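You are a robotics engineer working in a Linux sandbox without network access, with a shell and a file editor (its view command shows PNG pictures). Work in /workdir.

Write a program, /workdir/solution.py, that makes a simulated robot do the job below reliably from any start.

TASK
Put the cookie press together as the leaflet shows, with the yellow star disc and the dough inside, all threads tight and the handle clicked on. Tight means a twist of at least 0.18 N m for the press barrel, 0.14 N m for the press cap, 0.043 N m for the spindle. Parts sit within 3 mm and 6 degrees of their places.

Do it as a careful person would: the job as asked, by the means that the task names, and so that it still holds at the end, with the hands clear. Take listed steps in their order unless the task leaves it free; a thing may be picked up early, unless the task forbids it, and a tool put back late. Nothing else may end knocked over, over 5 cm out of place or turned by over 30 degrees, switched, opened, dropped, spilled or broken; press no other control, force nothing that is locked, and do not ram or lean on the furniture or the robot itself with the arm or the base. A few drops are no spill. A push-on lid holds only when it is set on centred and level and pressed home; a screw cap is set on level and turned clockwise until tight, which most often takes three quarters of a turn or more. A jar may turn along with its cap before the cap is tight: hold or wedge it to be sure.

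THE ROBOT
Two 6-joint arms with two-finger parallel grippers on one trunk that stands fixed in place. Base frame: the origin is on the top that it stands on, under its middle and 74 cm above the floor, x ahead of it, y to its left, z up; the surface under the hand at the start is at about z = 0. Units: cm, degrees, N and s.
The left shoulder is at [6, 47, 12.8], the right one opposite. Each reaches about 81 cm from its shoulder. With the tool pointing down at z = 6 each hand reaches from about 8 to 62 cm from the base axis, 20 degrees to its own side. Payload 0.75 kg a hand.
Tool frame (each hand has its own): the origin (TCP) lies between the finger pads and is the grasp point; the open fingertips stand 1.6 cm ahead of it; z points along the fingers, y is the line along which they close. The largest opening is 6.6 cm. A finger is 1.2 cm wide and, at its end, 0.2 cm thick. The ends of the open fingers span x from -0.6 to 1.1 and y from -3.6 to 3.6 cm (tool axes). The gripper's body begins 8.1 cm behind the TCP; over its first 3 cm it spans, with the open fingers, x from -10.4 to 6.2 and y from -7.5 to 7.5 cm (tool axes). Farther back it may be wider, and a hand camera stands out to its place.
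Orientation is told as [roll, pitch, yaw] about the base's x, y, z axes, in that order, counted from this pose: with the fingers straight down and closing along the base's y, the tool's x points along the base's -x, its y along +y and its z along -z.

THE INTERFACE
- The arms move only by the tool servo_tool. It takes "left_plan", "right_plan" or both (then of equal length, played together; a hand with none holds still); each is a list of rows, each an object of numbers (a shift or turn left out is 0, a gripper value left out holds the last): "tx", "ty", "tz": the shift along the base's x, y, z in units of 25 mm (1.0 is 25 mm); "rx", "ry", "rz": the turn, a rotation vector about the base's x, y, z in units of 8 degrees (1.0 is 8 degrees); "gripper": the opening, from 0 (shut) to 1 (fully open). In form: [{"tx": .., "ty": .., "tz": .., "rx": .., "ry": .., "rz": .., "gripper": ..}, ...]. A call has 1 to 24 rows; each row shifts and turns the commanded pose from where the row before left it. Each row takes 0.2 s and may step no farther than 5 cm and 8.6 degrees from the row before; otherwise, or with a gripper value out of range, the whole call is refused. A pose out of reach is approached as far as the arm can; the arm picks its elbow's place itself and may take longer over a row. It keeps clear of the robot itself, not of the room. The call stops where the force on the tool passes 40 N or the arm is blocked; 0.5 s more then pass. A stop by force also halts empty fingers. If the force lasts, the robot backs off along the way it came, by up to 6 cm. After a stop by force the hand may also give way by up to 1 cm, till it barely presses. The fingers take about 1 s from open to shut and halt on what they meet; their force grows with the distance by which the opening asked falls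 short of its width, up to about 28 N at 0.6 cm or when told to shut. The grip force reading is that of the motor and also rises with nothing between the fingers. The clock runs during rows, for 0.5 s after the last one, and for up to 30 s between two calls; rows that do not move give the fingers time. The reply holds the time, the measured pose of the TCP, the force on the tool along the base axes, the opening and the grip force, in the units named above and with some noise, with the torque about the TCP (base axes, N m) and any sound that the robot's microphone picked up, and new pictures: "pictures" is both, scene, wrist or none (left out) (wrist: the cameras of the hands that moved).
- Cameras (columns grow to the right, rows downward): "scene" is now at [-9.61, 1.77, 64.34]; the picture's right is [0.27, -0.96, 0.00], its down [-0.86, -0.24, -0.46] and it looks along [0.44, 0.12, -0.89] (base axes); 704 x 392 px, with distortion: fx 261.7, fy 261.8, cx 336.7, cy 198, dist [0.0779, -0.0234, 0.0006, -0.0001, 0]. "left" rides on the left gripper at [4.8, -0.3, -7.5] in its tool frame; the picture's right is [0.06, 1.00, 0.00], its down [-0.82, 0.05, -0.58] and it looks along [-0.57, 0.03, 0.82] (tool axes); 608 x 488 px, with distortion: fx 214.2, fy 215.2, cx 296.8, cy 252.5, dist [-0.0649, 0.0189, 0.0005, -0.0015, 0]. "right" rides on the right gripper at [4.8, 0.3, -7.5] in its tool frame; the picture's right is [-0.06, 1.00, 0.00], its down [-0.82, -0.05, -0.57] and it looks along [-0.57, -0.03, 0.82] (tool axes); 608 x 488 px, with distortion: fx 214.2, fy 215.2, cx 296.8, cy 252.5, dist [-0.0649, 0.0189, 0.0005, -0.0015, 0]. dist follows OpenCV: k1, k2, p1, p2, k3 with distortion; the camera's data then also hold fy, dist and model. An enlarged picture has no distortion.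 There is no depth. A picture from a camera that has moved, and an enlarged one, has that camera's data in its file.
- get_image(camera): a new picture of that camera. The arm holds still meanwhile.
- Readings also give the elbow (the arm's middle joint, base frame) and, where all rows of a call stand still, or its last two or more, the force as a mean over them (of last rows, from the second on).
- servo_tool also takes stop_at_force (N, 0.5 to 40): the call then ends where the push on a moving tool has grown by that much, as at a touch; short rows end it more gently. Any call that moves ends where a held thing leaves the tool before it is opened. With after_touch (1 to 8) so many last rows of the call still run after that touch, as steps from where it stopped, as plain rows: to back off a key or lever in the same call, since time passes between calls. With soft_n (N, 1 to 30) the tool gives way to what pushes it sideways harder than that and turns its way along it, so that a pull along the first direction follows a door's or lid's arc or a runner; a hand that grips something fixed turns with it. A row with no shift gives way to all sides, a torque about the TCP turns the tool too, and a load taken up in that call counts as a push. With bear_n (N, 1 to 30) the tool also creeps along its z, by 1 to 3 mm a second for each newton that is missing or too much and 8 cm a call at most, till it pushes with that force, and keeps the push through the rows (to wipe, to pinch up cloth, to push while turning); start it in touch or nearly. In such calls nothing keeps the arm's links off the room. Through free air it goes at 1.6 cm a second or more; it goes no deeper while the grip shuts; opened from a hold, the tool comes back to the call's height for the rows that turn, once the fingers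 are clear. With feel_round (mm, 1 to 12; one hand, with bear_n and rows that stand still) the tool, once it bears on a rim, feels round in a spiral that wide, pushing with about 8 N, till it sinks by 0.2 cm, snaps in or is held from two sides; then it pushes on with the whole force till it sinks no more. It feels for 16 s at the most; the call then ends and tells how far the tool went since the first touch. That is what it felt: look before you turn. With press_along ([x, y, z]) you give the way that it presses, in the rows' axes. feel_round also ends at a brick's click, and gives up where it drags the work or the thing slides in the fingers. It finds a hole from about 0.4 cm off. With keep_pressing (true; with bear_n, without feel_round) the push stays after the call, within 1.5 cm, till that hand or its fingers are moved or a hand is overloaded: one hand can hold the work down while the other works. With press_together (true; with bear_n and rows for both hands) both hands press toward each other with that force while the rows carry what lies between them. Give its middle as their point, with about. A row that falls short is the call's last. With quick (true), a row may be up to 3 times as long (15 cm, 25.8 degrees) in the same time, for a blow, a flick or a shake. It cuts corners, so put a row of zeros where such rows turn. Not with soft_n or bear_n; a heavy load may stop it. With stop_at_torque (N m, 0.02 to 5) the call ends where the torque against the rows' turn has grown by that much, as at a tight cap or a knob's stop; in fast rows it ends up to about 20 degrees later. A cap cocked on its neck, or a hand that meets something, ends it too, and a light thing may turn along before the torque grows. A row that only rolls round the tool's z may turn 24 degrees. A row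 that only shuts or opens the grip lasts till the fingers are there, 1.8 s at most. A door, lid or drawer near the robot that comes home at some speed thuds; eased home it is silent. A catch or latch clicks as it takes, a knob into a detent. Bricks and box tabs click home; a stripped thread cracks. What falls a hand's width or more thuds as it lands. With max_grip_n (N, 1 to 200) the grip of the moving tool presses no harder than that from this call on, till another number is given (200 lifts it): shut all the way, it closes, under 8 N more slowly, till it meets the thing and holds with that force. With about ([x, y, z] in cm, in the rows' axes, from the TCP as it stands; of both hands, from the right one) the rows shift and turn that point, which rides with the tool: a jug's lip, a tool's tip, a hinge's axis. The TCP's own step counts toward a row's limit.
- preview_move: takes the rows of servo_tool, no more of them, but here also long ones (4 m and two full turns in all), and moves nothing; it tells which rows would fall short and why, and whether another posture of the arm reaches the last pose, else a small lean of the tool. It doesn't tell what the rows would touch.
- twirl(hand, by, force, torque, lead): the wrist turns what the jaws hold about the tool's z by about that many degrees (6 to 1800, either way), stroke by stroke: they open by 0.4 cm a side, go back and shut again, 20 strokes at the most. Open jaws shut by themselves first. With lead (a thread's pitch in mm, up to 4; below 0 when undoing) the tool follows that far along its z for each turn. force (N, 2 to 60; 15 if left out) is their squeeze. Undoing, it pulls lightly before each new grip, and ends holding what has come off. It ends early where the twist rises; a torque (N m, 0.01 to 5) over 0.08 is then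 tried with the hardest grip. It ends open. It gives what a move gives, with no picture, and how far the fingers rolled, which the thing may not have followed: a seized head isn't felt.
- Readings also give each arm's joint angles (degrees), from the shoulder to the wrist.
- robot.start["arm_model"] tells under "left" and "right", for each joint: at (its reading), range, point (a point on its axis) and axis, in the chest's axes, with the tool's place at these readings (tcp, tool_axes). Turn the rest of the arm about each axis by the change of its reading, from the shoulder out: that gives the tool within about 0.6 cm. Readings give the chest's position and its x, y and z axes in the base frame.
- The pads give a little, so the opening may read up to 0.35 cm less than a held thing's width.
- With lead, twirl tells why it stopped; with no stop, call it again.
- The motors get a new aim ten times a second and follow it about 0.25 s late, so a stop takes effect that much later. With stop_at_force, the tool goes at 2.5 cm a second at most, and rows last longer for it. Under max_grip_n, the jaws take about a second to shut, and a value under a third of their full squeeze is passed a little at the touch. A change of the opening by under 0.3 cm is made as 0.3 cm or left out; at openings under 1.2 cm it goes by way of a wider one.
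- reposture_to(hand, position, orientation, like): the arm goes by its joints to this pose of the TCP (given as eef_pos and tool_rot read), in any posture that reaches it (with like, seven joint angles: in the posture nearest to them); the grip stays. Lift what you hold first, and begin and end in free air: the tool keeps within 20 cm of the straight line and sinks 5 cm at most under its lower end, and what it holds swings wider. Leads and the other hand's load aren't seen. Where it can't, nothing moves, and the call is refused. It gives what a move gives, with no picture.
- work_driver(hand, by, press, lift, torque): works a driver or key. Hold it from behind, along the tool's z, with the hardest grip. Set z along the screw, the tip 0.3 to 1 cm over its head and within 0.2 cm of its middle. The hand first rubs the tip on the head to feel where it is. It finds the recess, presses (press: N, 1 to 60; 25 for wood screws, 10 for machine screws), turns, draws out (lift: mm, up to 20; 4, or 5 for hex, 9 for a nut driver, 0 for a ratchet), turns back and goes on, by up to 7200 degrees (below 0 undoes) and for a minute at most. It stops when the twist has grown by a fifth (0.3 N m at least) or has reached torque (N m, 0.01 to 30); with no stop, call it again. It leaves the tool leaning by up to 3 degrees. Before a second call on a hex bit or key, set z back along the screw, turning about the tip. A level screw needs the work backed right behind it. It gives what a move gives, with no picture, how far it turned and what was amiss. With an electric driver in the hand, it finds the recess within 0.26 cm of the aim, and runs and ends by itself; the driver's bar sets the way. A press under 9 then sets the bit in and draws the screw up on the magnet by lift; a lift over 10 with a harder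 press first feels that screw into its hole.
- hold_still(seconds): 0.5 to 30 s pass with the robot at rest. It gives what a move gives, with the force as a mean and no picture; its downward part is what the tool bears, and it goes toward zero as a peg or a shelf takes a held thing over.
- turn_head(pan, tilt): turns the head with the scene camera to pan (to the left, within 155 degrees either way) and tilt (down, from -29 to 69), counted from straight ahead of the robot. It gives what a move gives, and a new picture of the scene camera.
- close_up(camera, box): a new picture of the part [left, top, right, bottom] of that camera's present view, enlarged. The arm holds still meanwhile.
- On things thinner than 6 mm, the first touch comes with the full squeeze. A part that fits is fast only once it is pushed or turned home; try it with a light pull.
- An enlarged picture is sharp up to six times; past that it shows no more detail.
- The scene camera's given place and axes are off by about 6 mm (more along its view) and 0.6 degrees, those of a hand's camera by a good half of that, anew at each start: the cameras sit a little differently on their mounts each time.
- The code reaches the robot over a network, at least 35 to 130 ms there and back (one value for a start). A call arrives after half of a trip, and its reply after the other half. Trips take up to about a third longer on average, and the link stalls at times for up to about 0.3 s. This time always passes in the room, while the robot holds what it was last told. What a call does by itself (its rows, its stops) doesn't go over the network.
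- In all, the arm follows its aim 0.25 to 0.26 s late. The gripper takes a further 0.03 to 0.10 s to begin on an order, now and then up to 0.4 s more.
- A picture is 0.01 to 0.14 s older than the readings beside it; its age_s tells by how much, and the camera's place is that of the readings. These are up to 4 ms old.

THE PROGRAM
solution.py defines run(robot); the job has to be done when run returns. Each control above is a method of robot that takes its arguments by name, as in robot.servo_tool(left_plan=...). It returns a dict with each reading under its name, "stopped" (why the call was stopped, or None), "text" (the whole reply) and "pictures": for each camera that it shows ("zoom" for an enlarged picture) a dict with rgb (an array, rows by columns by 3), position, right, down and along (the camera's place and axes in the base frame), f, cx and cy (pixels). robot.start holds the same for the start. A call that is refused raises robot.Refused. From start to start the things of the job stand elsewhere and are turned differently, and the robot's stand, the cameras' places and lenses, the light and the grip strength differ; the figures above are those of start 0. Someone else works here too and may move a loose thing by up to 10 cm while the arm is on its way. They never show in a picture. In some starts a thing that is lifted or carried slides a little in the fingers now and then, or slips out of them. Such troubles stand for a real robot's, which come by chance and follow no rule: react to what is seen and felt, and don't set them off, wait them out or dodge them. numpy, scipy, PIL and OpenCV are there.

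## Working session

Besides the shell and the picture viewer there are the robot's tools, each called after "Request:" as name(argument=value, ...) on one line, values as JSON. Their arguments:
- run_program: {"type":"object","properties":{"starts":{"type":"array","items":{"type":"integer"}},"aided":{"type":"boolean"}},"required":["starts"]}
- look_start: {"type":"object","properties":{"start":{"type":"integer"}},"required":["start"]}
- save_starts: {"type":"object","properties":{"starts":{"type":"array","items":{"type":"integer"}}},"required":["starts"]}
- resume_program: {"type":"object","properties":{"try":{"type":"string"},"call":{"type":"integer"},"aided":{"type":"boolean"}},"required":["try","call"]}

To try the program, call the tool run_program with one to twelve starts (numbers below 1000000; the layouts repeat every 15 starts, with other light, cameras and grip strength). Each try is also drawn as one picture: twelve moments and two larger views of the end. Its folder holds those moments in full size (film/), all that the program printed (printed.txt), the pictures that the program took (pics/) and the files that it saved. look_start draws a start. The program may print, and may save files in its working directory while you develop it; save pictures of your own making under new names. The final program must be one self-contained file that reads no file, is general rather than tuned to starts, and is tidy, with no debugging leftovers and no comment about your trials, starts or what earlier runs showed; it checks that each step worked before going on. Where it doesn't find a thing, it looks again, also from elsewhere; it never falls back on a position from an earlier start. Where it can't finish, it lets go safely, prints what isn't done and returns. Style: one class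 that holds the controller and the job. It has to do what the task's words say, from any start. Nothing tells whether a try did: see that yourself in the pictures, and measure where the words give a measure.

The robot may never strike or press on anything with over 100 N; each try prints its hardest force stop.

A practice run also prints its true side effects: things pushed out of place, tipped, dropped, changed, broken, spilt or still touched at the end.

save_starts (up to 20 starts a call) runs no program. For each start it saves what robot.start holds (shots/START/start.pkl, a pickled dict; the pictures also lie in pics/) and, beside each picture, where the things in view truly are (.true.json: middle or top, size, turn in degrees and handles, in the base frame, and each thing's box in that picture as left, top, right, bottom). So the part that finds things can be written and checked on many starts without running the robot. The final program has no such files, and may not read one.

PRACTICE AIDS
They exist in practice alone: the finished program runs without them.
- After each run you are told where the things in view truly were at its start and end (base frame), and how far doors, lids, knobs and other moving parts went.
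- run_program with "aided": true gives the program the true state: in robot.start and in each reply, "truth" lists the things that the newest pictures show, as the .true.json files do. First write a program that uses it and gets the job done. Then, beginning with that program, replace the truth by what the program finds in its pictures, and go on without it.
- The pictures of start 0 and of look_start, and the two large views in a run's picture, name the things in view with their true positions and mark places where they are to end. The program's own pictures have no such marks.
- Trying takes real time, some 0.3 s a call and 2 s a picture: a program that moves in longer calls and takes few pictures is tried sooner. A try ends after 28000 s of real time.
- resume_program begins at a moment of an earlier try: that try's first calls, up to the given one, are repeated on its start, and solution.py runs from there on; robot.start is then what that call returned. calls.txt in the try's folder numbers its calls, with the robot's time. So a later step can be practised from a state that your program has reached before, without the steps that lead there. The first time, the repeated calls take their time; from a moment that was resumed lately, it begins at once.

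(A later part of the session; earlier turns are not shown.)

```bash
cd /workdir && cat src/e_see.py
```

```text
    # ---- what lies where: a tree of frames, with one Kalman filter over them and the joints' offsets

    def put(self, name, T, spread, parent=None):
        """Enter a frame afresh, with its pose in its parent and the standard deviations of that."""
        slot = self.slots[name]
        self.frames[name] = Record(pose=T, parent=parent)
        self.covariance[slot], self.covariance[:, slot] = 0, 0
        self.doubt(name, spread)

    def doubt(self, name, spread):
        """Add to a frame's uncertainty; what a hand holds turns about the TCP."""
        held = name in SHAPES and self.frames[name].parent in HANDS
        arm = lever(self.frames[name].pose[:3, 3]) if held else np.eye(6)
        self.covariance[self.slots[name], self.slots[name]] += arm * np.square(spread) @ arm.T

    def where(self, name):
        if name is None or name in HANDS:
            return self.tool(name) if name else np.eye(4)
        return self.where(self.frames[name].parent) @ self.frames[name].pose

    def things(self, without=""):
        """The poses of all known things, but for a frame and what rides on it."""
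        return {name: self.where(name) for name in self.frames if name in SHAPES and not self.rides_on(name, without)}

    def landmarks(self):
        """The known things that can be told in a picture and do not lie inside the press."""
        return [name for name in SHAPES if name in self.frames and SHAPES[name].colour
                and not (name in ("disc", "dough", "piston") and self.rides_on(name, "ring"))]

    def middle(self, name):
        return carry(self.where(name), SHAPES[name].middle[None])[0]

    def rides_on(self, name, bearer):
        while name in self.frames and name != bearer:
            name = self.frames[name].parent
        return name == bearer

    def sway(self, name, point):
        """How a point that rides on a frame shifts and turns with each entry of the filter's state."""
        if name is None:
            return np.zeros((6, len(self.covariance)))
        parent = None if name in HANDS else self.frames[name].parent
        own = jacobian(name, self.joints(name)) if name in HANDS else np.kron(np.eye(2), self.where(parent)[:3, :3])
        J = self.sway(parent, point)
        J[:, self.slots[name]] += lever(point - self.where(name)[:3, 3]) @ own
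        return J

    def correct(self, J, information, pull):
        """Take in a measurement of J times the state's error."""
        gain = self.covariance @ J.T @ np.linalg.inv(information @ J @ self.covariance @ J.T + np.eye(len(J)))
        change = gain @ pull
        self.covariance -= gain @ information @ J @ self.covariance
        self.covariance = (self.covariance + self.covariance.T) / 2
        for hand, arm in self.arms.items():
            arm.offsets += change[self.slots[hand]]
        for name, frame in self.frames.items():
            frame.pose = moved(frame.pose, change[self.slots[name]])

    def between(self, name, other, point):
        """How a point on one frame shifts and turns against another frame, in that one's axes."""
        return np.kron(np.eye(2), self.where(other)[:3, :3].T) @ (self.sway(name, point) - self.sway(other, point))

    def attach(self, name, parent):
        """From now on a thing rides on another frame."""
        T, change = self.where(name), np.eye(len(self.covariance))
        change[self.slots[name]] = self.between(name, parent, T[:3, 3])
        self.covariance = change @ self.covariance @ change.T
        self.frames[name] = Record(pose=inverse(self.where(parent)) @ T, parent=parent)

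    def tie(self, name, other, height, shift, axis, spread):
        """Take in what contact tells: the shift that is due to the point at a height on a thing's axis, and where
        that axis points, both in another frame. spread: standard deviations, inf for what is left open."""
        T = self.where(name)
        information = np.diag(1 / np.square(spread))
        step = np.r_[shift, turn_of(swing(self.where(other)[:3, :3].T @ T[:3, 2], axis))]
        self.correct(self.between(name, other, T[:3, 3] + height * T[:3, 2]), information, information @ step)

    # ---- looking

    def look(self, camera):
        if camera in HANDS:
            arm = self.arms[camera]
            self.doubt(camera, 0.06 * np.sqrt(np.minimum(np.abs(self.reading(camera) - arm.seen_at) / 20, 1)))
            arm.seen_at = self.reading(camera)
        return view_of(camera, self.call("get_image", camera=camera)["pictures"][camera])

    def enlarge(self, view, points, tiles=1):
        """Add to a view sharper pictures, tiles by tiles of them, of the part that shows these points."""
        whole = view.pictures[0]
        places = pixels(whole, carry(inverse(self.where(CAMERAS[view.camera])), points))
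        low, high = np.maximum(places.min(0), 0), np.minimum(places.max(0), whole["rgb"].shape[1::-1])
        if (high - low).min() > 12:
            across, down = np.linspace(low, high, tiles + 1).astype(int).T.tolist()
            for (left, right), (top, bottom) in product(pairwise(across), pairwise(down)):
                reply = self.call("close_up", camera=view.camera, box=[left, top, right, bottom])
                add_detail(view, reply["pictures"]["zoom"])

    def blockers(self, frame, name, without=""):
        back = inverse(frame)
        return [("gripped dough" if other == "dough" and self.frames[other].parent in HANDS else other, back @ T)
                for other, T in self.things(without).items() if other != name]

    def match(self, view, name):
        """Fit a thing to a view, as far from its estimate as the filter allows; None if too little of it shows."""
        form = "gripped dough" if name == "dough" and self.frames[name].parent in HANDS else name
        looks, camera, middle = SHAPES[form], self.where(CAMERAS[view.camera]), self.middle(name)
        ahead = carry(inverse(camera), middle[None])[0]
        if ahead[2] < 0.45 * norm(ahead):
            return None
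        J = self.sway(name, middle) - self.sway(CAMERAS[view.camera], middle)
        wander = np.sqrt(np.linalg.eigvalsh(J[:3] @ self.covariance @ J[:3].T)[-1])
        size = looks.size * norm(ahead) / max(norm(ahead) - looks.size, 0.6 * norm(ahead))
        rough = cut(view, ahead, size + 3.5 * wander + 0.8, looks.scale)
        frame = camera @ rough.frame
        J = np.kron(np.eye(2), frame[:3, :3].T) @ J
        T, blockers, prior = inverse(frame) @ self.where(name), self.blockers(frame, name), J @ self.covariance @ J.T
        if scores(rough, form, T, blockers, square(0))[1][0] < 0.25:
            return None
        step = locate(rough, form, T, blockers, prior)
        fine = cut(view, ahead, size + norm(step[:2]) + 1, np.clip(1.3 * rough.sharpness, 1.2 * looks.scale, 2.6 * looks.scale))
        fine.image = blur(fine.image, 0.8)
        best = fit(fine, form, T, blockers, prior, step)
        starts = [step + np.r_[slip * T[:3, 2], 0, 0, 0] for slip in (-THREAD_PITCH, THREAD_PITCH) if looks.ridges]
        if best[3] < 0.8 and wander > 0.1:
            follows = prior[:, :2] @ np.linalg.inv(prior[:2, :2] + 1e-3 * np.eye(2))
            starts += [np.zeros(6), *(step + circle(0.33, 0, 6)[:, :2] @ follows.T)]
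        fits = [best] + [fit(fine, form, T, blockers, prior, start) for start in starts]
        step, information, pull, share = max(fits, key=lambda result: result[3])
        T = moved_about(T, step, rough.depth * Z)
        score, seen = scores(rough, form, T, blockers, square(0))
        across = np.hypot(0.015, 0.15 / rough.sharpness) * max(9 / looks.scale, 1) + 0.5 * max(0.65 - share, 0)
        floor = np.diag(np.square([across, across, 0.012 * rough.depth, 1, 1, 0.5]))
        soften = np.linalg.inv(np.eye(6) + information @ floor)
        information, pull = soften @ information, soften @ pull
        left = pull - information @ prior @ np.linalg.solve(information @ prior + np.eye(6), pull)
        sure = score[0] > 0.15 and share > 0.4 and score[0] + share > 0.85 and left @ prior @ left < 25
        return Record(J=J, information=information, pull=pull, score=score[0], share=share, seen=seen[0], sure=sure,
                      pose=frame @ T, patch=fine, T=T, blockers=blockers, surprise=left @ prior @ left)

    def confirm(self, view, name, slack=None):
        """Refine the estimate by a thing in a view: True if it is there, False if not, None if it is hidden.

        slack: how far it may have shifted, should it not be just where it is thought to be."""
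        seen, covariance = self.match(view, name), self.covariance.copy()
        if seen is None:
            return None
        if slack is not None and not (seen.sure and seen.share > 0.7):
            self.doubt(name, slack)
            wider = self.match(view, name)
            if wider and wider.sure and wider.share > seen.sure * (seen.share + 0.15):
                seen = wider
            else:
                self.covariance = covariance
        if seen.sure:
            self.correct(seen.J, seen.information, seen.pull)
            return True
        return False if seen.seen > 0.5 else None

    def slack(self, name):
        parent = self.frames[name].parent
        return [0.4, 0.05, 0.4, 1, 6, 2] if parent in HANDS else [0.5, 0.5, 0, 0, 0, 6] if parent is None else None

    def observe(self, camera, *close):
        """Refine the estimate by a new picture, enlarged on the close things; tells how each thing in it fared."""
        view = self.look(camera)
        for name in close:
            self.enlarge(view, carry(self.where(name), 1.3 * (hull(name) - SHAPES[name].middle) + SHAPES[name].middle))
        ranges = {name: norm(self.middle(name) - self.where(CAMERAS[camera])[:3, 3]) for name in self.landmarks()
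                  if name not in (*close, "leaflet", "barrel") and not ("ring" in close and self.rides_on(name, "ring"))}
        near = [name for name in sorted(ranges, key=ranges.get) if ranges[name] < 42]
        found = {}
        for name in near:
            if sum(map(bool, found.values())) < 4:
                found[name] = self.confirm(view, name)
        return found | {name: self.confirm(view, name, self.slack(name)) for name in close}

    def level(self, name, place):
        """The height of what a thing rests on at a place."""
        def over(bearer):
            return bearer in self.frames and distance(bearer, (inverse(self.where(bearer)) @ [*place[:2], 0.4, 1])[:3]) < 0

        if name in ("green disc", "blue disc") or name == "disc" and over("board") and norm((place - self.middle("board"))[:2]) < 2:
            return POST_TOP
        return SHAPES["board"].height if over("board") else SAUCER_WELL if over("saucer") and name != "saucer" else 0

    def sightings(self, view, name):
        """Poses on the table at which a thing seems to lie, the likeliest first."""
        looks, camera, found = SHAPES[name], self.where(CAMERAS[view.camera]), []
        scale, half = looks.scale, 5.2 + 1.2 * looks.size
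        shifts = square(4.3 * scale, int(scale / 4) + (scale < 4))
        for cell in TABLE_CELLS:
            ahead = carry(inverse(camera), cell[None])[0]
            if ahead[2] < 0.5 * norm(ahead):
                continue
            glance = cut(view, ahead, 7, 4)
            if cv2.erode(glance.free * 1.0 if looks.ridges else cues(glance, looks.colour)[1], np.ones((2, 2))).max() < 0.5:
                continue
            patch = cut(view, ahead, half, scale)
            frame = camera @ patch.frame
            blockers = self.blockers(frame, name, without=name)
            for rest in resting(name):
                T = shifted(rest, [*cell[:2], self.level(name, cell)])
                score, seen = scores(patch, name, inverse(frame) @ T, blockers, shifts)
                score *= seen > 0.3
                middle = carry(T, looks.middle[None])[0]
                spot = spots(patch, carry(inverse(frame), middle[None])[0]) + shifts[score.argmax()]
                ray = frame[:3, :3] @ np.r_[(spot - patch.centre) / scale, patch.depth]
                for level in (POST_TOP, SHAPES["board"].height, SAUCER_WELL, 0):
                    place = frame[:3, 3] + ray * (middle[2] - T[2, 3] + rest[2, 3] + level - frame[2, 3]) / ray[2]
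                    if self.level(name, place) >= level:
                        break
                found.append((score.max(), shifted(T, place - middle)))
        kept = []
        for score, T in sorted(found, key=lambda entry: -entry[0]):
            if score < 0.15 or len(kept) == 5:
                break
            same = any(norm(carry(T, looks.middle[None]) - carry(K, looks.middle[None])) < 1.5
                       and abs(tilt_of(K) - tilt_of(T)) < 5 for K in kept)
            if not same and not self.overlaps(name, T):
                kept.append(T)
        return kept

    def overlaps(self, name, T):
        """Whether a thing at T would lie inside another one, or behind the leaflet."""
        body, others = carry(T, flesh(name)), (ROBOT_BODY | self.things(without=name)).items()
        inside = [(distance(other, carry(inverse(P), body)) < -0.4).mean() for other, P in others]
        hidden = shaded(body, self.where(CAMERAS["scene"])[:3, 3], others)
        return max(inside) > 0.25 or hidden.mean() > 0.8

    def find(self, view, name):
        """Search the table for a thing and enter it; tells whether it was found."""
        eye, centre, tries = self.where(CAMERAS[view.camera])[:3, 3], SHAPES[name].middle, []
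        for T in self.sightings(view, name):
            uneven = name == "dough" and self.level(name, T[:3, 3]) > 0
            spread = [0.5, 0.5, 0.03 + 0.1 * uneven, 0.2 + 2 * uneven, 0.2 + 2 * uneven, 6]
            for _ in range(2):
                self.put(name, T, spread)
                seen = self.match(view, name)
                if seen:
                    axes, ray = turn(step_between(T, seen.pose)[5] * Z) @ T[:3, :3], carry(seen.pose, centre[None])[0] - eye
                    T = pose(eye + ray * (carry(T, centre[None])[0] - eye)[2] / ray[2] - axes @ centre, axes)
            tries.append((seen.score + 2 * seen.share if seen else 0, T, spread))
            if tries[-1][0] > 2.2:
                break
        worth, T, spread = max(tries, key=lambda entry: entry[0], default=(0, None, None))
        if worth < (1.75 if name != "leaflet" else 1.2):
            return False
        self.put(name, T, spread)
        self.barrel_ends_known &= name != "barrel"
        if seen := self.match(view, name):
            self.doubt(name, [4, 4, 0, 0, 0, 10])
            self.correct(seen.J, seen.information, seen.pull)
        return bool(seen)

    def lodged(self, view, name, bearer, height):
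        """Enter a thing as standing in another one; tells whether it is seen there."""
        axes = self.where(name)[:3, :3] if name in self.frames else np.eye(3)
        self.put(name, pose(height * Z, self.where(bearer)[:3, :3].T @ swing(axes[:, 2], Z) @ axes), SEATED, bearer)
        return bool(self.confirm(view, name, [0, 0, 0.4, 0, 0, 10]))

    def seek(self, view, name):
        """Look for a thing wherever it may be; where it is not found, what was known of it is kept."""
        frames, covariance = dict(self.frames), self.covariance.copy()
        if (name == "spindle" and "block" in frames and self.lodged(view, name, "block", BLOCK_WELL) or self.find(view, name)
                or name == self.due() and name in frames and self.lodged(view, name, "ring", PARTS[name].seat)):
            return True
        self.frames, self.covariance = frames, covariance
        return False

    def search(self, camera, wanted):
        """Look over the table with one camera; returns those of the wanted things that it does not find."""
        view, missing = self.look(camera), []
        self.enlarge(view, TABLE_CORNERS, 2)
        there = [name for name in self.landmarks() if self.confirm(view, name, self.slack(name))]
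        for name in wanted:
            if name not in there and not self.seek(view, name):
                missing.append(name)
            if "board" not in self.frames and {"green disc", "blue disc"} <= self.frames.keys():
                green, blue = self.middle("green disc") * [1, 1, 0], self.middle("blue disc") * [1, 1, 0]
                self.put("board", pose((green + blue) / 2, swing(X, green - blue)), np.zeros(6))
        return missing
```

```bash
cd /workdir && head -c 29000 src/f_job.py
```

```text
    # ---- taking stock

    def face(self, pan):
        picture = self.call("turn_head", pan=pan, tilt=69)["pictures"]["scene"]
        self.put(CAMERAS["scene"], camera_pose(picture), [0.6, 0.6, 0.8, 0.6, 0.6, 0.6])
        self.pan = pan

    def survey(self):
        """Find all that is still loose, and the things to keep clear of; look from elsewhere for what is missing."""
        missing = [name for name in SEARCH_ORDER if not self.rides_on(name, "ring") or name == "ring"]
        for pan in (0, 35, -35):
            if pan != self.pan:
                self.face(pan)
            missing = self.search("scene", missing)
            if not missing:
                return
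        for hand, spot in product(HANDS, LOOKOUTS):
            if any(name in PARTS for name in missing) and self.hover(hand, *spot):
                missing = self.search(hand, missing)
                self.park(hand)
        if any(name in PARTS for name in missing):
            raise Setback("cannot find the " + " or the ".join(missing))

    def hover(self, hand, x, y, roll):
        """Bring the hand above a place on its own side, well clear of everything; tells whether it could."""
        side = np.sign(SHOULDER[hand][1])
        for height in range(20, 33, 3):
            goal = np.r_[solve(hand, pose((x, side * y, height), DOWN))[:5], side * roll]
            if in_range(goal) and self.clearance(hand, goal[None], FULL_OPENING)[0] > 3:
                path = self.route(hand, goal, 3)
                if path is not None:
                    self.follow(hand, path)
                    return True
        return False

    def calibrate(self, hand):
        """Learn the joints' offsets and the camera's place from views of the table at several wrist rolls."""
        for spot in LOOKOUTS:
            if self.hover(hand, *spot):
                view = self.look(hand)
                self.enlarge(view, TABLE_CORNERS, 2)
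                names = [name for name in SEARCH_ORDER[1:] if name in self.frames and name != "barrel"]
                for name in sorted(names, key=lambda name: norm(self.middle(name) - self.tool(hand)[:3, 3])):
                    self.confirm(view, name)
        self.park(hand)

    def see(self, hand, name):
        if self.observe(hand, *["ring"] * (self.frames[name].parent == "ring"), name)[name] is False:
            raise Setback(f"the {name} is not where it was")

    # ---- taking and setting down

    def park(self, hand):
        if np.abs(self.joints(hand) - self.parked(hand))[:5].max() > 8:
            self.travel(hand, np.r_[self.parked(hand)[:5], self.joints(hand)[5]], 2)

    def rise(self, hand, height):
        if self.arms[hand].adrift:
            self.anchor(hand)
        self.slide(hand, shifted(self.tool(hand), height * Z), 0.6 if self.held(hand) else 1.2)

    def approach(self, hand, tools, costs, height, touched):
        """Bring the hand height above the best of these tool poses that it can come down to; returns that one or None."""
        stages = solve(hand, shifted(tools, np.outer([height, height / 2, 0], Z)[:, None]))
        gaps = self.clearance(hand, stages, self.width(hand), self.load(hand), touched).min(0)
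        fit = in_range(stages).all(0) & (np.abs(stages[0] - stages[2]).max(-1) < 40) & (gaps > 0.2)
        costs = costs + 2 * np.maximum(2.5 - gaps, 0) + np.abs(stages[0] - self.joints(hand))[:, 5] / 400
        costs += np.maximum(np.abs(stages[2, :, 3]) - 45, 0) / 30
        costs += self.setbacks * self.random.uniform(0, 2, len(costs))
        leeway = np.vstack([circle(0.9, height / 2, 5), circle(-0.9, 0, 5)])
        for k in [k for k in np.argsort(costs) if fit[k]][:60]:
            path = self.route(hand, stages[0, k], onward=solve(hand, shifted(tools[k], leeway)))
            if path is not None:
                self.follow(hand, path)
                return tools[k]
        return None

    def grasps(self, name):
        """Tool poses for taking a thing, and their costs. What does not stand upright is taken at a slant by its
        middle, so that a quarter turn of the hand stands it up, or lays it down if it is on its head; where it lies
        the wrong way for that, it is taken from above and laid down anew."""
        T, found = self.where(name), []
        grip = 1.6 if name == "disc" and T[2, 3] < POST_TOP - 0.4 else self.parts[name].grip
        if tilt_of(T) < 20:
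            leans = [0 * Y, 15 * Y, -15 * Y, 30 * Y, -30 * Y] + [10 * X, -10 * X] * (name == "handle")
            for yaw, lean in product((-10, 0, 10, 170, 180, 190) if name == "handle" else range(0, 360, 10), leans):
                pivot = pose((grip - 1 + norm(lean) / 75) * Z, turn(yaw * Z) @ turn(lean) @ DOWN)
                askew = name == "handle" and yaw % 180 != 0
                found.append((T @ pivot @ pose(-Z), 6 * lean.any() + norm(lean) / 10 + askew))
        elif tilt_of(T) > 160:
            for yaw, lean in product(range(0, 360, 10), (45, -45)):
                found.append((pose(self.middle(name), turn(yaw * Z) @ turn(lean * Y) @ DOWN), 0))
        else:
            middle = carry(T, (grip - 0.8) * Z[None])[0] if name == "spindle" else self.middle(name)
            for end, lean, flip in product((1, -1) if name == "dough" else (1,), (45, 37, 53, 0), (0, 180)):
                heading = np.degrees(np.arctan2(end * T[1, 2], end * T[0, 2]))
                axes = turn(heading * Z) @ turn(lean * Y) @ turn((180 - flip) * Z) @ DOWN
                found.append((pose([*middle[:2], max(middle[2] + 0.2, 2.4)], axes), abs(lean - 45) / 8 + flip / 90))
        return map(np.array, zip(*found))

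    def top_of(self, name):
        return max(carry(self.where(other), hull(other))[:, 2].max() for other in (name, *self.riders(name)))

    def reach(self, name):
        """Take hold of a thing with the nearest hand that can; returns that hand."""
        for hand in sorted(HANDS, key=lambda hand: norm(SHOULDER[hand] - self.middle(name))):
            self.park(OTHER[hand])
            if name == "barrel" and not self.barrel_ends_known and tilt_of(self.where(name)) > 20:
                self.tell_ends(hand)
            tools, costs = self.grasps(name)
            clear = self.top_of(name) + FINGER_TIP + 0.6 - tools[0, 2, 3]
            self.set_fingers(hand, self.parts[name].opening)
            grasp = self.approach(hand, tools, costs, clear + 2.5, ("table", *self.riders(name), name))
            if grasp is not None:
                break
        else:
            raise Setback(f"no hand can get at the {name}")
        on_part = inverse(self.where(name)) @ grasp
        self.see(hand, name)
        self.slide(hand, shifted(self.where(name) @ on_part, clear * Z))
        self.see(hand, name)
        self.creep(hand, shifted(self.where(name) @ on_part, clear * Z), within=0.1)
        if not self.creep(hand, self.where(name) @ on_part) and self.tool(hand)[2, 3] > grasp[2, 3] + 0.4:
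            raise Setback(f"the fingers came down on something at the {name}")
        self.see(hand, name)
        self.creep(hand, self.where(name) @ on_part)
        self.grip(hand, name)
        return hand

    def take(self, name):
        hand = self.reach(name)
        self.rise(hand, 4 if name == "spindle" else 1.6)
        self.check_hold(hand)
        return hand

    def riders(self, name):
        return [other for other in self.things() if other != name and self.rides_on(other, name)]

    def grip(self, hand, name):
        """Close the fingers on a thing, which centres it between them."""
        part = self.parts[name]
        self.set_fingers(hand, part.width - 0.9, part.force)
        for _ in range(4):
            if self.width(hand) > part.width + 0.25:
                self.servo(hand, [{}] * 4)
        if abs(self.width(hand) - part.width) > 0.5:
            self.set_fingers(hand, part.opening)
            raise Setback(f"the fingers did not close on the {name}")
        self.attach(name, hand)
        if name == "dough" and self.frames[name].pose[2, 2] > 0:
            self.turn_over(name)
        T = self.frames[name].pose
        if name == "dough":
            T[:3, :3] = T[:3, :3] @ turn(np.degrees(np.arctan2(-T[1, 0], T[1, 1])) * Z)
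        height = -T[:3, 3] @ T[:3, 2]
        self.doubt(name, [0.05, 1, 0.05, 10, 0.7, 10 * (abs(T[2, 2]) < 0.98)])
        self.tie(name, hand, height, -(T[:3, 3] + height * T[:3, 2]) * Y, T[:3, 2] * [1, 0, 1],
                 [np.inf, 0.04, np.inf, 0.7, np.inf, 0.7 if abs(T[2, 2]) < 0.98 else np.inf])

    def turn_over(self, name):
        """Swap the two ends of a thing that looks alike at both."""
        frame = self.frames[name]
        before, frame.pose = frame.pose, frame.pose @ pose(SHAPES[name].height * Z, turn(180 * X))
        change = np.eye(len(self.covariance))
        change[self.slots[name], self.slots[name]] = lever(frame.pose[:3, 3] - before[:3, 3])
        self.covariance = change @ self.covariance @ change.T

    def check_hold(self, hand, *also):
        """Make sure that the hand still has its thing, and see how it lies in the fingers."""
        name = self.held(hand)
        if abs(self.width(hand) - self.parts[name].width) > 0.55:
            raise Setback(f"the {name} has left the fingers")
        self.doubt(name, [0.03, 0.005, 0.03, 0.1, 0.4, 0.1])
        return self.observe(hand, *also, name)

    def placings(self, hand, place, lying=False):
        """Tool poses, all round, that stand the held thing on a place, or lay it there."""
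        name = self.held(hand)
        T = self.frames[name].pose
        up = unit(-Z + T[:3, 2] * T[2, 2]) if lying else T[:3, 2]
        foot = carry(T, SHAPES[name].middle[None])[0] - up * SHAPES[name].solids[0].outer if lying else T[:3, 3]
        axes = about(Z, np.arange(0, 360, 10)) @ DOWN @ swing(up, -Z)
        return pose(place - axes @ foot, axes)

    def free_spots(self, hand, name):
        """Places with room round them, away from the site and well within the hand's reach, the best first."""
        spots = np.array(list(product(range(4, 42, 2), range(-40, 41, 2), [0.0])))
        reach = norm((spots - SHOULDER[hand])[:, :2])
        room = self.room(spots, self.things(without=hand))
        if self.site is not None:
            room = np.minimum(room, norm(spots - self.site) - 7)
        costs = 3 * np.maximum(8 - room, 0) + norm(spots - self.middle(name)) / 8 + np.maximum(np.abs(reach - 34) - 10, 0)
        return [spots[k] for k in np.argsort(costs) if room[k] > SHAPES[name].solids[0].outer + 1.5]

    def room(self, spots, names):
        """How far spots on the table are from the named things and the robot."""
        probes = spots[:, None] + np.outer([0.3, 2.4], Z)
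        others = ROBOT_BODY | {name: self.where(name) for name in names}
        return np.min([distance(name, carry(inverse(T), probes)).min(1) for name, T in others.items()], 0)

    def set_down(self, hand, places=None):
        """Stand the held thing on the first of these places, or of the free ones, that the hand can serve."""
        name = self.held(hand)
        lying = self.frames[name].pose[2, 2] > -0.3
        in_block = name == "spindle"
        places = [self.where("block")[:3, 3] + BLOCK_WELL * Z] if in_block else places or self.free_spots(hand, name)
        height, touched = 4 if in_block else 1.6, ("table", "block") if in_block else ("table",)
        for place in places[:36:3]:
            tools = self.placings(hand, place, lying)
            lengthwise = np.abs((tools @ self.frames[name].pose)[:, :3, 2] @ unit(place - SHOULDER[hand]))
            chosen = self.approach(hand, tools, 8 * lengthwise * lying, height, touched)
            if chosen is not None:
                break
        else:
            raise Setback(f"no place for the {name}")
        self.check_hold(hand)
        tools = self.placings(hand, self.where("block")[:3, 3] + BLOCK_WELL * Z if in_block else place, lying)
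        chosen = tools[norm(step_between(tools, chosen)).argmin()]
        self.creep(hand, shifted(chosen, (height - 0.8) * Z), within=0.1)
        self.creep(hand, shifted(chosen, -0.1 * Z), 0.25)
        self.bear(hand, 0)
        self.attach(name, None)
        T, level = self.where(name), place[2] + lying * SHAPES[name].solids[0].outer
        self.doubt(name, [0.15, 0.15, 3, 30, 30, 2])
        self.tie(name, None, 0, (level - T[2, 3]) * Z, T[:3, 2] * [1, 1, 0] if lying else Z, [np.inf, np.inf, 0.03, 0.2, 0.2, np.inf])
        self.set_fingers(hand, self.parts[name].opening)
        self.withdraw(hand, name)

    def withdraw(self, hand, name):
        """Lift the open fingers clear of a thing."""
        self.creep(hand, shifted(self.tool(hand), 0.8 * Z), within=0.2)
        self.rise(hand, max(self.top_of(name) + FINGER_TIP + 1.6 - self.tool(hand)[2, 3], 0.5))

    def tell_ends(self, hand):
        """Find out which end of the lying barrel is the upper one: there the tube stands out beyond its thread."""
        T = self.where("barrel")
        heading = np.degrees(np.arctan2(T[1, 2], T[0, 2]))
        votes = []
        self.set_fingers(hand, 0, 5)
        for side, height in product((90, -90), (8.5, 11)):
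            axes = turn((heading + side) * Z) @ DOWN
            tool = pose(self.middle("barrel") * [1, 1, 0] + height * Z - 1.5 * axes[:, 0], axes)
            if self.approach(hand, tool[None], np.zeros(1), 0, ()) is not None:
                self.see(hand, "barrel")
                view, T = self.look(hand), self.where("barrel")
                for z in (0.5, 10):
                    self.enlarge(view, carry(T, np.vstack([circle(2.9, z - 1.2, 12), circle(2.9, z + 1.2, 12)])))
                T = inverse(self.where(CAMERAS[hand])) @ T
                votes.append(np.clip(lip(view, T, 10.2, 1) - lip(view, T, 0.2, -1), -0.06, 0.06))
        self.barrel_ends_known = True
        if sum(votes) < 0:
            self.turn_over("barrel")

    # ---- the leaflet's steps

    def choose_site(self):
        """A place for the press that both hands reach at full height, with the fewest parts in the way."""
        spots = np.vstack([self.where("ring")[:3, 3] * [1, 1, 0], *product(range(12, 25), np.arange(-6, 2, 0.5), [0])])
        bend = np.min([solve(hand, pose(spots + height * Z, DOWN))[:, 2] for hand, height in WORK_HEIGHTS.items()], 0)
        fixed = self.room(spots, [name for name in self.things() if name not in PARTS or name == "spindle"])
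        costs = 20 * np.maximum(JOINT_LOW[2] + 4 - bend, 0) - np.minimum(bend, 48) / 10 + 10 * np.maximum(6 - fixed, 0)
        costs += sum(self.crowds(name, spots) for name in PARTS) * (4 if "barrel" in self.fitted else 1)
        costs[0] -= 1 + bool(self.fitted)
        return spots[costs.argmin()]

    def crowds(self, name, spots):
        """Whether a loose part would be in the way of a press at each spot, or hard to take beside it."""
        if name == "spindle" or self.rides_on(name, "ring"):
            return np.zeros(len(spots), bool)
        gap = distance(name, carry(inverse(self.where(name)), spots + Z))
        return gap < (6 if name in ("disc", "barrel") else 8.5)

    def prepare(self):
        """Have the press at a site that suits both hands, with room round it."""
        self.site = self.choose_site()
        for name in PARTS:
            if self.crowds(name, self.site[None])[0] and "barrel" not in self.fitted:
                self.set_down(self.take(name))
        if norm((self.where("ring")[:3, 3] - self.site)[:2]) > 0.5:
            self.set_down(self.take("ring"), [self.site])

    def fetch(self, name):
        """Have a part upright and straight in a hand; returns the hand."""
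        for _ in range(4):
            hand = self.take(name)
            T = self.frames[name].pose
            if T[2, 2] < -0.9975:
                return hand
            self.set_down(hand)
        raise Setback(f"cannot get a straight hold of the {name}")

    def aim(self, hand, height):
        """The tool pose nearest to the present one that holds the part upright over the press, at a height."""
        T, tool = self.where(self.held(hand)), self.tool(hand)
        return pose(self.where("ring")[:3, 3] + height * Z, swing(T[:3, 2], Z)) @ shifted(tool, -T[:3, 3])

    def insert(self, hand, name):
        """Bring the held part over the press, line it up by eye, and lower it; lift and aim anew if it meets the rim."""
        part = PARTS[name]
        tools = self.placings(hand, self.where("ring")[:3, 3] + (part.rim + 0.2) * Z)
        costs = np.abs(solve(hand, tools)[:, 5] + 150) / 60 * bool(part.turns)
        if self.approach(hand, tools, costs, 1.3, ("ring", *self.riders("ring"))) is None:
            raise Setback(f"the {hand} hand cannot bring the {name} to the press")
        self.line_up(hand, 0.03, 0.7)
        for doubt, aside in ((0.03, 0), (0.3, 0), (0.1, 0.15), (0.1, -0.15)):
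            shift = aside * self.tool(hand)[:3, 0]
            self.line_up(hand, doubt, 0.25, shift)
            bottom = part.lands - 0.4 * bool(part.turns or name == "handle")
            self.creep(hand, shifted(self.aim(hand, bottom), shift), 0.4 if name == "dough" else 0.2)
            if part.turns:
                self.bear(hand, part.push / 3)
            if name == "spindle":
                self.doubt(name, [0, 0, 0.3, 0, 1, 0])
                self.check_hold(hand)
            if self.height_on_press(name) < part.entered:
                return
            self.creep(hand, self.aim(hand, part.rim + 0.7))
        raise Setback(f"the {name} does not go in")

    def line_up(self, hand, doubt, gap, shift=0.0):
        """Look at the held part and the press, and bring the one over the other with a gap."""
        name = self.held(hand)
        self.doubt("ring", [doubt, doubt, 0, 0, 0, 0])
        found = self.check_hold(hand, "ring", *[other for other in self.fitted if PARTS[other].turns][-1:])
        if not any(found.get(other) for other in ("ring", *self.fitted)):
            raise Setback("the press is not where it was")
        self.creep(hand, shifted(self.aim(hand, PARTS[name].rim + gap), shift), 0.3)

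    def height_on_press(self, name):
        """How high a part's underside is in the press; infinite if it is elsewhere."""
        place = self.where(name)[:3, 3] - self.where("ring")[:3, 3]
        return place[2] if norm(place[:2]) < 2.5 and name != "ring" else np.inf

    def mount(self, hand, name):
        """Let go of a part that is on the press, which may have slid a little under it."""
        self.bear(hand, 0)
        T = inverse(self.where("ring")) @ self.where(name)
        self.doubt("ring", (0.1 + norm(T[:2, 3])) * np.array([1, 1, 0, 0, 0, 0]))
        height = max(T[2, 3], PARTS[name].seat) if not self.fast else PARTS[name].seat
        self.put(name, pose(height * Z, swing(T[:3, 2], Z) @ T[:3, :3]), SEATED, "ring")
        self.set_fingers(hand, PARTS[name].width + (0.55 if name == "piston" else 2.6))

    def over(self, hand, name, height):
        """The tool pose nearest to the present one that points straight down at a height on a part's axis."""
        axes = self.tool(hand)[:3, :3]
        return pose(carry(self.where(name), height * Z[None])[0], swing(axes[:, 2], -Z) @ axes)

    def roll_back(self, hand, name):
        self.roll(hand, JOINT_LOW[5] + 8 - self.joints(hand)[5])
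        found = self.observe(hand, "ring", name)
        if not (found["ring"] or found[name]):
            raise Setback("the press is not where it was")

    def regrip(self, hand, name):
        """Let go of the part on the press, roll the hand back and take the part afresh."""
        self.mount(hand, name)
        self.rise(hand, 0.8)
        self.roll_back(hand, name)
        self.creep(hand, self.over(hand, name, PARTS[name].grip))
        self.grip(hand, name)

    def plug(self, hand, name):
        """Set the tapering fingers into the barrel's mouth, where they can push and twist without sliding."""
        self.unplug(hand)
        self.withdraw(hand, name)
        self.set_fingers(hand, 1.6)
        self.roll_back(hand, name)
        self.creep(hand, self.over(hand, name, SHAPES[name].height + 1), 1, within=0.1)
        if self.creep(hand, self.over(hand, name, SHAPES[name].height - 3), 0.3):
            raise Setback(f"the fingers do not meet the {name}")
        self.bear(hand, PARTS[name].push)

    def unplug(self, hand):
        if self.width(hand) < 2:
            self.bear(hand, 0)
            self.set_fingers(hand, 0)
            self.doubt("ring", [0.4, 0.4, 0, 0, 0, 0])

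    def screw(self, hand, name, wanted, regrip):
        """Turn a part clockwise, stroke by stroke, while a push keeps the foot from turning along, until the twist
        exceeds that of the running thread by what is wanted; tells whether it got there."""
        part, twists = PARTS[name], []
        while True:
            self.bear(hand, part.push * np.interp(self.turned - part.turns, [-part.turns, -400, 150, 550], [0.5, 1, 1, 1.45]))
            while (stroke := min(JOINT_HIGH[5] - 4 - self.joints(hand)[5], 66 if self.turned < part.turns - 130 else 33)) > 10:
                self.roll(hand, stroke, THREAD_PITCH)
                self.turned += stroke
                twists.append(self.twist(hand))
                self.twists.append(twists[-1])
                if len(twists) > 1 and len(self.twists) > 5 and np.mean(twists[-2:]) - np.percentile(self.twists, 20) > wanted:
                    return True
            if self.turned > part.turns + 800:
                return False
            regrip(hand, name)

    def press_home(self, hand):
        """Push ever harder until a snap is heard, or the hand slides; tells whether it was heard."""
        start = self.tool(hand)[2, 3]
        for force in range(8, 33, 3):
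            if not self.clicked and self.tool(hand)[2, 3] > start - 0.45:
                self.bear(hand, force)
        return self.clicked

    def click(self, hand):
        """Press the handle home: as it is held, and failing that with the fingertips on its hub."""
        if not self.press_home(hand):
            self.mount(hand, "handle")
            self.withdraw(hand, "handle")
            self.set_fingers(hand, 0.8)
            self.see(hand, "handle")
            for gap in (0.5, -0.4):
                self.creep(hand, self.over(hand, "handle", SHAPES["handle"].height + FINGER_TIP + gap), 0.25)
            self.press_home(hand)
            self.bear(hand, 0)
        return self.clicked

    def lift_out(self, hand):
        """Take the held part off the press and set it down."""
        name = self.held(hand)
        if self.height_on_press(name) < PARTS[name].rim + 1:
            self.creep(hand, shifted(self.tool(hand), (PARTS[name].rim + 1.3 - self.height_on_press(name)) * Z))
        self.set_down(hand)

    def due(self):
        return next((name for name in STEPS if name not in self.fitted), None)

    def fasten(self, hand, name):
        """Screw or click the held part on. One that misses its thread comes out again; the barrel, then, was on its head."""
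        tight = 1.25 * PARTS[name].tight + 0.015
        if name == "handle":
            self.fast = self.click(hand)
        elif name != "barrel":
            self.fast = self.screw(hand, name, tight, self.regrip)
        elif ((self.turned or self.height_on_press(name) > PARTS[name].seat + 0.25)
              and self.screw(hand, name, tight / 2, self.regrip)):
            self.mount(hand, name)
            self.plug(hand, name)
            self.fast = self.screw(hand, name, tight, self.plug)
            self.unplug(hand)
        if not self.fast and self.held(hand) and name != "handle":
            self.turned = 0
            self.lift_out(hand)
            if name == "barrel":
                self.turn_over(name)
        if not self.fast:
            raise Setback(f"the {name} does not take hold")

    def fit_part(self, name):
        """One step of the leaflet; it goes on where an earlier attempt has left the part."""
        part = PARTS[name]
        if self.rides_on(name, "ring"):
            hand = None if self.fast else self.reach(name)
        else:
            self.turned, self.twists, self.clicked, self.fast = 0, [], False, not (part.turns or name == "handle")
            self.prepare()
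            hand = self.fetch(name)
            self.insert(hand, name)
        if not self.fast:
            self.fasten(hand, name)
        if hand and self.held(hand):
            self.mount(hand, name)
        if not self.in_place(name, hand):
            self.lose(name)
            raise Setback(f"the {name} is not in its place")
        self.fitted.append(name)
        if part.turns:
            self.parts["ring"] = Record(**vars(part) | {"grip": part.seat + part.grip})

    def in_place(self, name, hand):
        """Whether the hand's camera, or else the head's, sees a part in its place in the press."""
        if hand:
            self.withdraw(hand, "ring")
            if self.observe(hand, "ring", name)[name]:
                return True
            self.park(hand)
        return self.observe("scene", "ring", name)[name]

    # ---- the whole job

    def lose(self, name):
        """Think of a thing as lying somewhere below its last known place, until it is found again."""
        T = self.where(name)
        self.put(name, pose(T[:3, 3] * [1, 1, 0], swing(T[:3, 2], Z) @ T[:3, :3]), [0.5, 0.5, 0.03, 0.2, 0.2, 6])

    def stand_back(self, hand):
        """Get a hand empty and out of the way, with what it held safe on the table or on the press."""
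        name = self.held(hand)
        if self.arms[hand].adrift:
            self.anchor(hand)
        if name and abs(self.width(hand) - self.parts[name].width) > 0.55:
            self.lose(name)
        elif name and self.height_on_press(name) < PARTS[name].rim and (self.turned or self.fast):
            self.mount(hand, name)
        elif name:
            self.lift_out(hand)
        for _ in range(12):
            if self.clearance(hand, self.joints(hand)[None], self.width(hand))[0] < 1.2:
                self.rise(hand, 1.5)
        self.park(hand)
        self.anchor(hand)

    def persist(self, step, *arguments):
        """Carry out a step; after a setback, stand back, look over the table again and begin it anew."""
        for self.setbacks in range(ATTEMPTS):
            try:
                for hand in HANDS:
                    self.stand_back(hand)
                self.survey()
                return step(*arguments)
            except Setback as setback:
                print(f"Setback: {setback}.")
        raise Setback("too many setbacks")

    def assemble(self):
        for hand in HANDS:
            self.fold_away(hand)
        for hand in HANDS:
            self.persist(self.calibrate, hand)
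        for name in STEPS:
            self.persist(self.fit_part, name)
        for hand in HANDS:
            self.stand_back(hand)

    def give_up(self, reason):
        """Leave the hands empty, lowering a thing where it is if it has no better place, and say what is not done."""
        for hand in HANDS:
            with suppress(Setback):
                self.stand_back(hand)
            with suppress(Setback):
                if name := self.held(hand):
                    self.anchor(hand)
                    self.creep(hand, shifted(self.tool(hand), -self.where(name)[2, 3] * Z))
                    self.attach(name, None)
                    self.set_fingers(hand, FULL_OPENING)
                    self.withdraw(hand, name)
        print(f"Stopped: {reason}. Not fitted: {', '.join(name for name in STEPS if name not in self.fitted) or 'nothing'}.")


def run(robot):
    press = CookiePress(robot)
    try:
        press.assemble()
    except Setback as setback:
        press.give_up(setback)
```

```bash
cd /workdir && cat dev/harness.py dev/trace.py dev/exp.py; cat t.sh ih.sh mkx.sh; cat dev/ed.py; ls dev; ls runs | tail -30; df -h . | tail -1
```

```text
# ======== dev harness
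import pickle, sys, time, traceback
np.set_printoptions(precision=2, suppress=True, linewidth=170)
import builtins
say=builtins.print
def print(*a,**k):
    if TRACE_FILE:
        with open('trace.txt','a') as f: say(*a,file=f,**{x:y for x,y in k.items() if x!='file'})
    else: say(*a,**k)
TRACE_FILE=False
TN={'press foot ring':'ring','star disc':'disc','dough log':'dough','piston':'piston','press barrel':'barrel','press cap':'cap','spindle':'spindle','press handle':'handle','leaflet':'leaflet','spindle block':'block','ribbon disc':'blue disc','flower disc':'green disc','disc board':'board','dough saucer':'saucer'}
class Proxy:
    def __init__(s,robot):
        s._r=robot; s.log=[]; s.Refused=robot.Refused; s.truth={}; s.start=s.rec('start',{},robot.start)
    def rec(s,name,kw,r):
        d={k:v for k,v in r.items() if k!='pictures'}; d['pictures']={}
        for c,p in (r.get('pictures') or {}).items():
            d['pictures'][c]={k:v for k,v in p.items() if k!='rgb'}; d['pictures'][c]['png']=cv2.imencode('.jpg',np.ascontiguousarray(p['rgb'][:,:,::-1]),[cv2.IMWRITE_JPEG_QUALITY,97,cv2.IMWRITE_JPEG_SAMPLING_FACTOR,cv2.IMWRITE_JPEG_SAMPLING_FACTOR_444])[1].tobytes()
        for t in r.get('truth') or []: s.truth[TN.get(t['name'],t['name'])]=t
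        d['name']=name; d['kw']=kw; s.log.append(d)
        return {k:v for k,v in r.items() if k!='truth'}
    def __getattr__(s,name):
        def f(**kw):
            try: r=getattr(s._r,name)(**kw)
            except s.Refused as e:
                s.log.append(dict(name=name,kw=kw,refused=str(e),pictures={})); print('  #%d REFUSED'%(len(s.log)-1),name,e); raise
            known=('time_s','left_','right_','chest','head pan','left joints','right joints','stops so far')
            ex=[l for l in r['text'].split('\n') if l.strip() and not l.startswith(known) and 'times; it has' not in l and l!='taken']
            if ex and name!='preview_move': print('  #%d %s:'%(len(s.log),name),' | '.join(ex)[:200])
            return s.rec(name,kw,r)
        return f
    def save(s):
        for k in range(0,len(s.log),100): pickle.dump(s.log[k:k+100],open('log%02d.pkl'%(k//100),'wb'))
def true_pose(name,t):
    h=SHAPES[name].height; c=np.array(t['centre'],float)
    R=turn(Z*t['yaw'])@turn(Y*t['tilt'])
    if name=='board': return pose(c*[1,1,0],R)
    if name=='leaflet': return pose(c*[1,1,0]+R[:,1]*5.65,R)
    if name=='dough' and t['tilt']>45: R=turn(Z*t['yaw'])@turn(X*t['tilt'])
    return pose(c-R[:,2]*h/2,R)
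def traced(name,show=None):
    f=getattr(CookiePress,name)
    def g(s,*a,**k):
        t0=time.process_time()
        r=f(s,*a,**k)
        txt=show(s,r,*a) if show else ''
        if txt is not None: print('#%d %s(%s)'%(len(s.robot.log)-1,name,','.join(x if isinstance(x,str) else '%.0f'%x for x in a if isinstance(x,(str,int,float)))),txt,'[%.0fs]'%(time.process_time()-t0) if time.process_time()-t0>4 else '')
        return r
    setattr(CookiePress,name,g)
def est_err(s,n):
    last=[e for e in s.robot.log[-12:] if e.get('truth')]
    t=next((t for e in last[::-1] for t in e['truth'] if TN[t['name']]==n),None)
    if not t or n not in s.frames: return None
    return s.middle(n)-t['centre'],t
def show_obs(s,r,cam,*close):
    o=''.join(' %s%s'%(n[:3],{True:'+',False:'!',None:'?'}[v]) for n,v in r.items() if v is not None or n in close)
    for n in close:
        e=est_err(s,n)
        if e: o+=' | %s err %s tilt %.1f/%s'%(n,e[0],tilt_of(s.where(n)),e[1]['tilt'])
        if n in s.frames and s.frames[n].parent in HANDS:
            T=s.frames[n].pose; o+=' inhand %s %s'%(T[:3,3]+s.parts[n].grip*T[:3,2],T[:2,2]*57.3)
    return o
def show_survey(s,r):
    o=''
    for n in s.things():
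        t=s.robot.truth.get(n)
        if t and n not in('leaflet','board'):
            d=s.middle(n)-t['centre']
            if norm(d)>.5: o+=' %s%s'%(n,d.round(1))
    return o
def hand_state(s,h): return 'tcp %s j6 %.0f F %.0f tw %.2f w %.2f'%(s.tool(h)[:3,3],s.joints(h)[5],s.push(h),s.twist(h),s.width(h))
traced('observe',show_obs); traced('survey',show_survey)
traced('calibrate',lambda s,r,h:'%s sd %s'%(s.arms[h].offsets,np.sqrt(np.diag(s.covariance)[s.slots[CAMERAS[h]]])))
traced('approach',lambda s,r,h,*a:'None' if r is None else 'to %s lean %.0f q %s'%(r[:3,3],180-tilt_of(r),s.joints(h).round()))
traced('creep',lambda s,r,h,T,*a:None if r and norm(s.miss(h,T)[0][:2])<.1 and abs(s.miss(h,T)[0][2])<.4 else '%s miss %s '%(r,s.miss(h,T)[0][:5])+hand_state(s,h))
for n in('grip','roll','bear','mount'): traced(n,lambda s,r,h,*a:hand_state(s,h))
traced('choose_site',lambda s,r:r)
for n in('take','set_down','fit_part','lose'): traced(n)
traced('insert',lambda s,r,h,n:'height %.2f true %s'%(s.height_on_press(n),s.robot.truth.get(n,{}).get('centre')))
traced('in_place',lambda s,r,*a:r)
SNAP={}
def snapped(name):
    f=getattr(CookiePress,name)
    def g(s,*a):
        SNAP[len(s.robot.log)]=pickle.dumps(dict(fn=name,args=a,frames=s.frames,cov=s.covariance.astype('f4'),arms=s.arms,last={k:v for k,v in s.last.items() if k!='pictures'},fitted=s.fitted,rest={k:v for k,v in vars(s).items() if k not in('robot','last','frames','covariance','arms','fitted')}))
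        return f(s,*a)
    setattr(CookiePress,name,g)
snapped('observe'); snapped('search'); snapped('look') if 0 else None
import os
os.makedirs('dbg',exist_ok=True)
def picture_of(p,m,zoom=1.,lab=''):
    im=np.clip(p.image[:,:,::-1]*135,0,255).astype(np.uint8); im[~p.free]//=2
    k=zoom/len(im); im=cv2.resize(im,(int(zoom),int(zoom)),interpolation=cv2.INTER_CUBIC)
    for name,T,bl in m:
        e=drawn(p,name,T,bl)
        for u in (e.at+.5)*k-.5: cv2.circle(im,(int(u[0]*16),int(u[1]*16)),12,(0,255,0),-1,cv2.LINE_AA,4)
    cv2.putText(im,lab,(2,12),0,.4,(0,255,255),1); return im
match0=CookiePress.match
def match(s,view,name):
    x=match0(s,view,name)
    if x and hasattr(s.robot,'log'):
        k=len(s.robot.log)-1; s.count=getattr(s,'count',0)+1
        cv2.imwrite('dbg/%04d_%s_%04d.jpg'%(k,name.replace(' ',''),s.count),picture_of(x.patch,[('gripped dough' if name=='dough' and s.frames[name].parent in HANDS else name,x.T,x.blockers)],300,'%d %s sc%.2f sh%.2f se%.2f su%.0f'%(k,name[:3],x.score,x.share,x.seen,x.surprise)))
    return x
CookiePress.match=match
servo0=CookiePress.servo
def servo(s,h,rows,**k):
    servo0(s,h,rows,**k); s.robot.log[-1]['joint']=(h,s.arms[h].command.copy(),s.reading(h),s.arms[h].sag.copy(),s.held(h))
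CookiePress.servo=servo
def show_ends(s,r,h):
    t=s.robot.truth.get('barrel')
    return 'ends %s'%(np.round(LIPS[-8:],2)) + (' WRONG END' if t and s.where('barrel')[:3,2]@true_pose('barrel',t)[:3,2]<0 else '')
LIPS=[]; lip0=lip
def lip(*a):
    LIPS.append(lip0(*a)); return LIPS[-1]
traced('tell_ends',show_ends)
def run(robot):
    global TRACE_FILE; TRACE_FILE=True
    R=Proxy(robot); t0=time.process_time()
    try:
        if 'RESUME' in globals():
            S=pickle.load(__import__('gzip').open('/workdir/runs/%s/snap.gz'%RESUME[0])); d=pickle.loads(S[RESUME[1]+1])
            s=CookiePress.__new__(CookiePress); s.robot,s.last=R,R.start; s.random=np.random.default_rng(0)
            s.site,s.pan,s.barrel_ends_known,s.parts,s.setbacks,s.turned,s.twists,s.clicked,s.fast=None,0,True,dict(PARTS),0,0,[],False,False
            s.slots={name: slice(6 * k, 6 * k + 6) for k, name in enumerate([*HANDS, *CAMERAS.values(), *SHAPES])}
            vars(s).update(d.get('rest',{})); s.frames,s.covariance,s.arms,s.fitted=d['frames'],d['cov'].astype(float),d['arms'],d['fitted']
            experiment(s)
        else: CookiePress(R).assemble()
    except Exception: say(*[l.replace('  File "solution.py", line','') for l in traceback.format_exc().split('\n') if not l.startswith('    ') and ', in g' not in l],sep=' | ')
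    finally: R.save(); __import__('gzip').open('snap.gz','wb',1).write(pickle.dumps(SNAP)); pickle.dump({f:open('dbg/'+f,'rb').read() for f in os.listdir('dbg')},open('dbg.pkl','wb')); __import__('shutil').rmtree('dbg'); say('cpu %.0f calls %d'%(time.process_time()-t0,len(R.log)))
RESUME=('044_start30',439)
def experiment(s):
    h='left'; s.anchor(h)
    s.observe(h,'ring','barrel')
    s.withdraw(h,'ring')
    s.set_fingers(h,0)
    s.observe(h,'ring','barrel')
    tool=s.tool(h); axes=swing(tool[:3,2],-Z)@tool[:3,:3]
    for z in (12.8,9.5,4.5):
        print(s.creep(h,pose(carry(s.where('barrel'),z*Z[None])[0],axes)),hand_state(s,h))
        s.look(h)
    s.call('close_up',camera='scene',box=[280,130,420,290])
    for f in (15,22,28):
        s.bear(h,f)
        for k in range(3): s.roll(h,25)
    s.bear(h,0)
    s.roll(h,-8)
    for k in range(3): s.creep(h,shifted(s.tool(h),Z)); print(hand_state(s,h))
    s.withdraw(h,'ring')
#!/bin/bash
# t.sh RUN START [from to] : brief trace, or the full lines between two calls
f=/workdir/runs/$1_start$2/trace.txt
if [ -z "$3" ]; then grep -E "Setback|WRONG|^  #|fit_part|insert|lose|in_place.*(False|None)|set_down|Trace|not done" $f | cut -c1-${W:-130} | awk '{printf "%s%s", $0, (/insert|set_down/?" ":"\n")}'
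else awk -v a=$3 -v b=$4 '{ if (match($0,/#[0-9]+/)) n=substr($0,RSTART+1,RLENGTH-1)+0; if (n>=a && n<=b) print }' $f | sed -E 's/ +/ /g; s/\[ /[/g; s/ \]/]/g' | cut -c1-${W:-240}; fi
#!/bin/bash
grep inhand /workdir/runs/$1_start$2/trace.txt | sed -E 's/^(#[0-9]+).*\| ([a-z]+) err[^|]*inhand/\1 \2/; s/ +/ /g; s/\[ /[/g; s/ \]/]/g' | awk '{ if ($2!=l) printf "\n"; l=$2; printf "%s; ", $0}'; echo
#!/bin/bash
cd /workdir; cat src/*.py dev/harness.py dev/trace.py dev/exp.py > solution.py; python3 -m pyflakes solution.py 2>/dev/null | head; python3 -c "import solution"
class Ed:
    def __init__(s,p): s.p='/workdir/'+p; s.s=open(s.p).read()
    def __enter__(s): return s
    def __exit__(s,t,*a):
        if t is None: open(s.p,'w').write(s.s)
    def rep(s,a,b):
        assert s.s.count(a)>=1,'NOT FOUND: '+a[:80]
        s.s=s.s.replace(a,b)
    def span(s,a,b,new):
        i=s.s.index(a); j=s.s.index(b,i+1) if b else len(s.s); s.s=s.s[:i]+new+s.s[j:]
B.pkl
a1.py
a2.py
a3.py
a4.py
a5.py
a6.py
b1.py
base.py
cam.py
collect.py
dbg
dbg.py
dims.pkl
e1.py
e2.py
e3.py
e4.py
e5.py
e6.py
e7.py
e8.py
e9.py
ed.py
endp.py
ends
ends.py
endt.py
endv.py
exp.py
f1.py
fit0.py
fitself.py
fitself2.py
fr.pkl
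g1.py
g2.py
g3.py
g4.py
g5.py
h1.py
harness.py
jr.py
kin.py
ld.py
mont.py
off.py
p1.py
p2.py
p3.py
p4.py
pl.py
probe.py
rp.py
ry.py
sn.py
t1.py
tr.py
trace.py
tz.py
v1.py
x3.pkl
x4.pkl
zs.py
035_start27
035_start28
035_start29
036_start2
037_start2
038_start2
039_start2
040_start2
041_start2
042_start2
042_start4
042_start5
043_start0
043_start1
043_start3
043_start4
043_start6
043_start7
043_start8
043_start9
044_start30
044_start31
044_start34
044_start36
045_start30
046_start31
046_start34
046_start37
046_start38
046_start39
/dev/vda        252G  3.9G   78G   5% /
```

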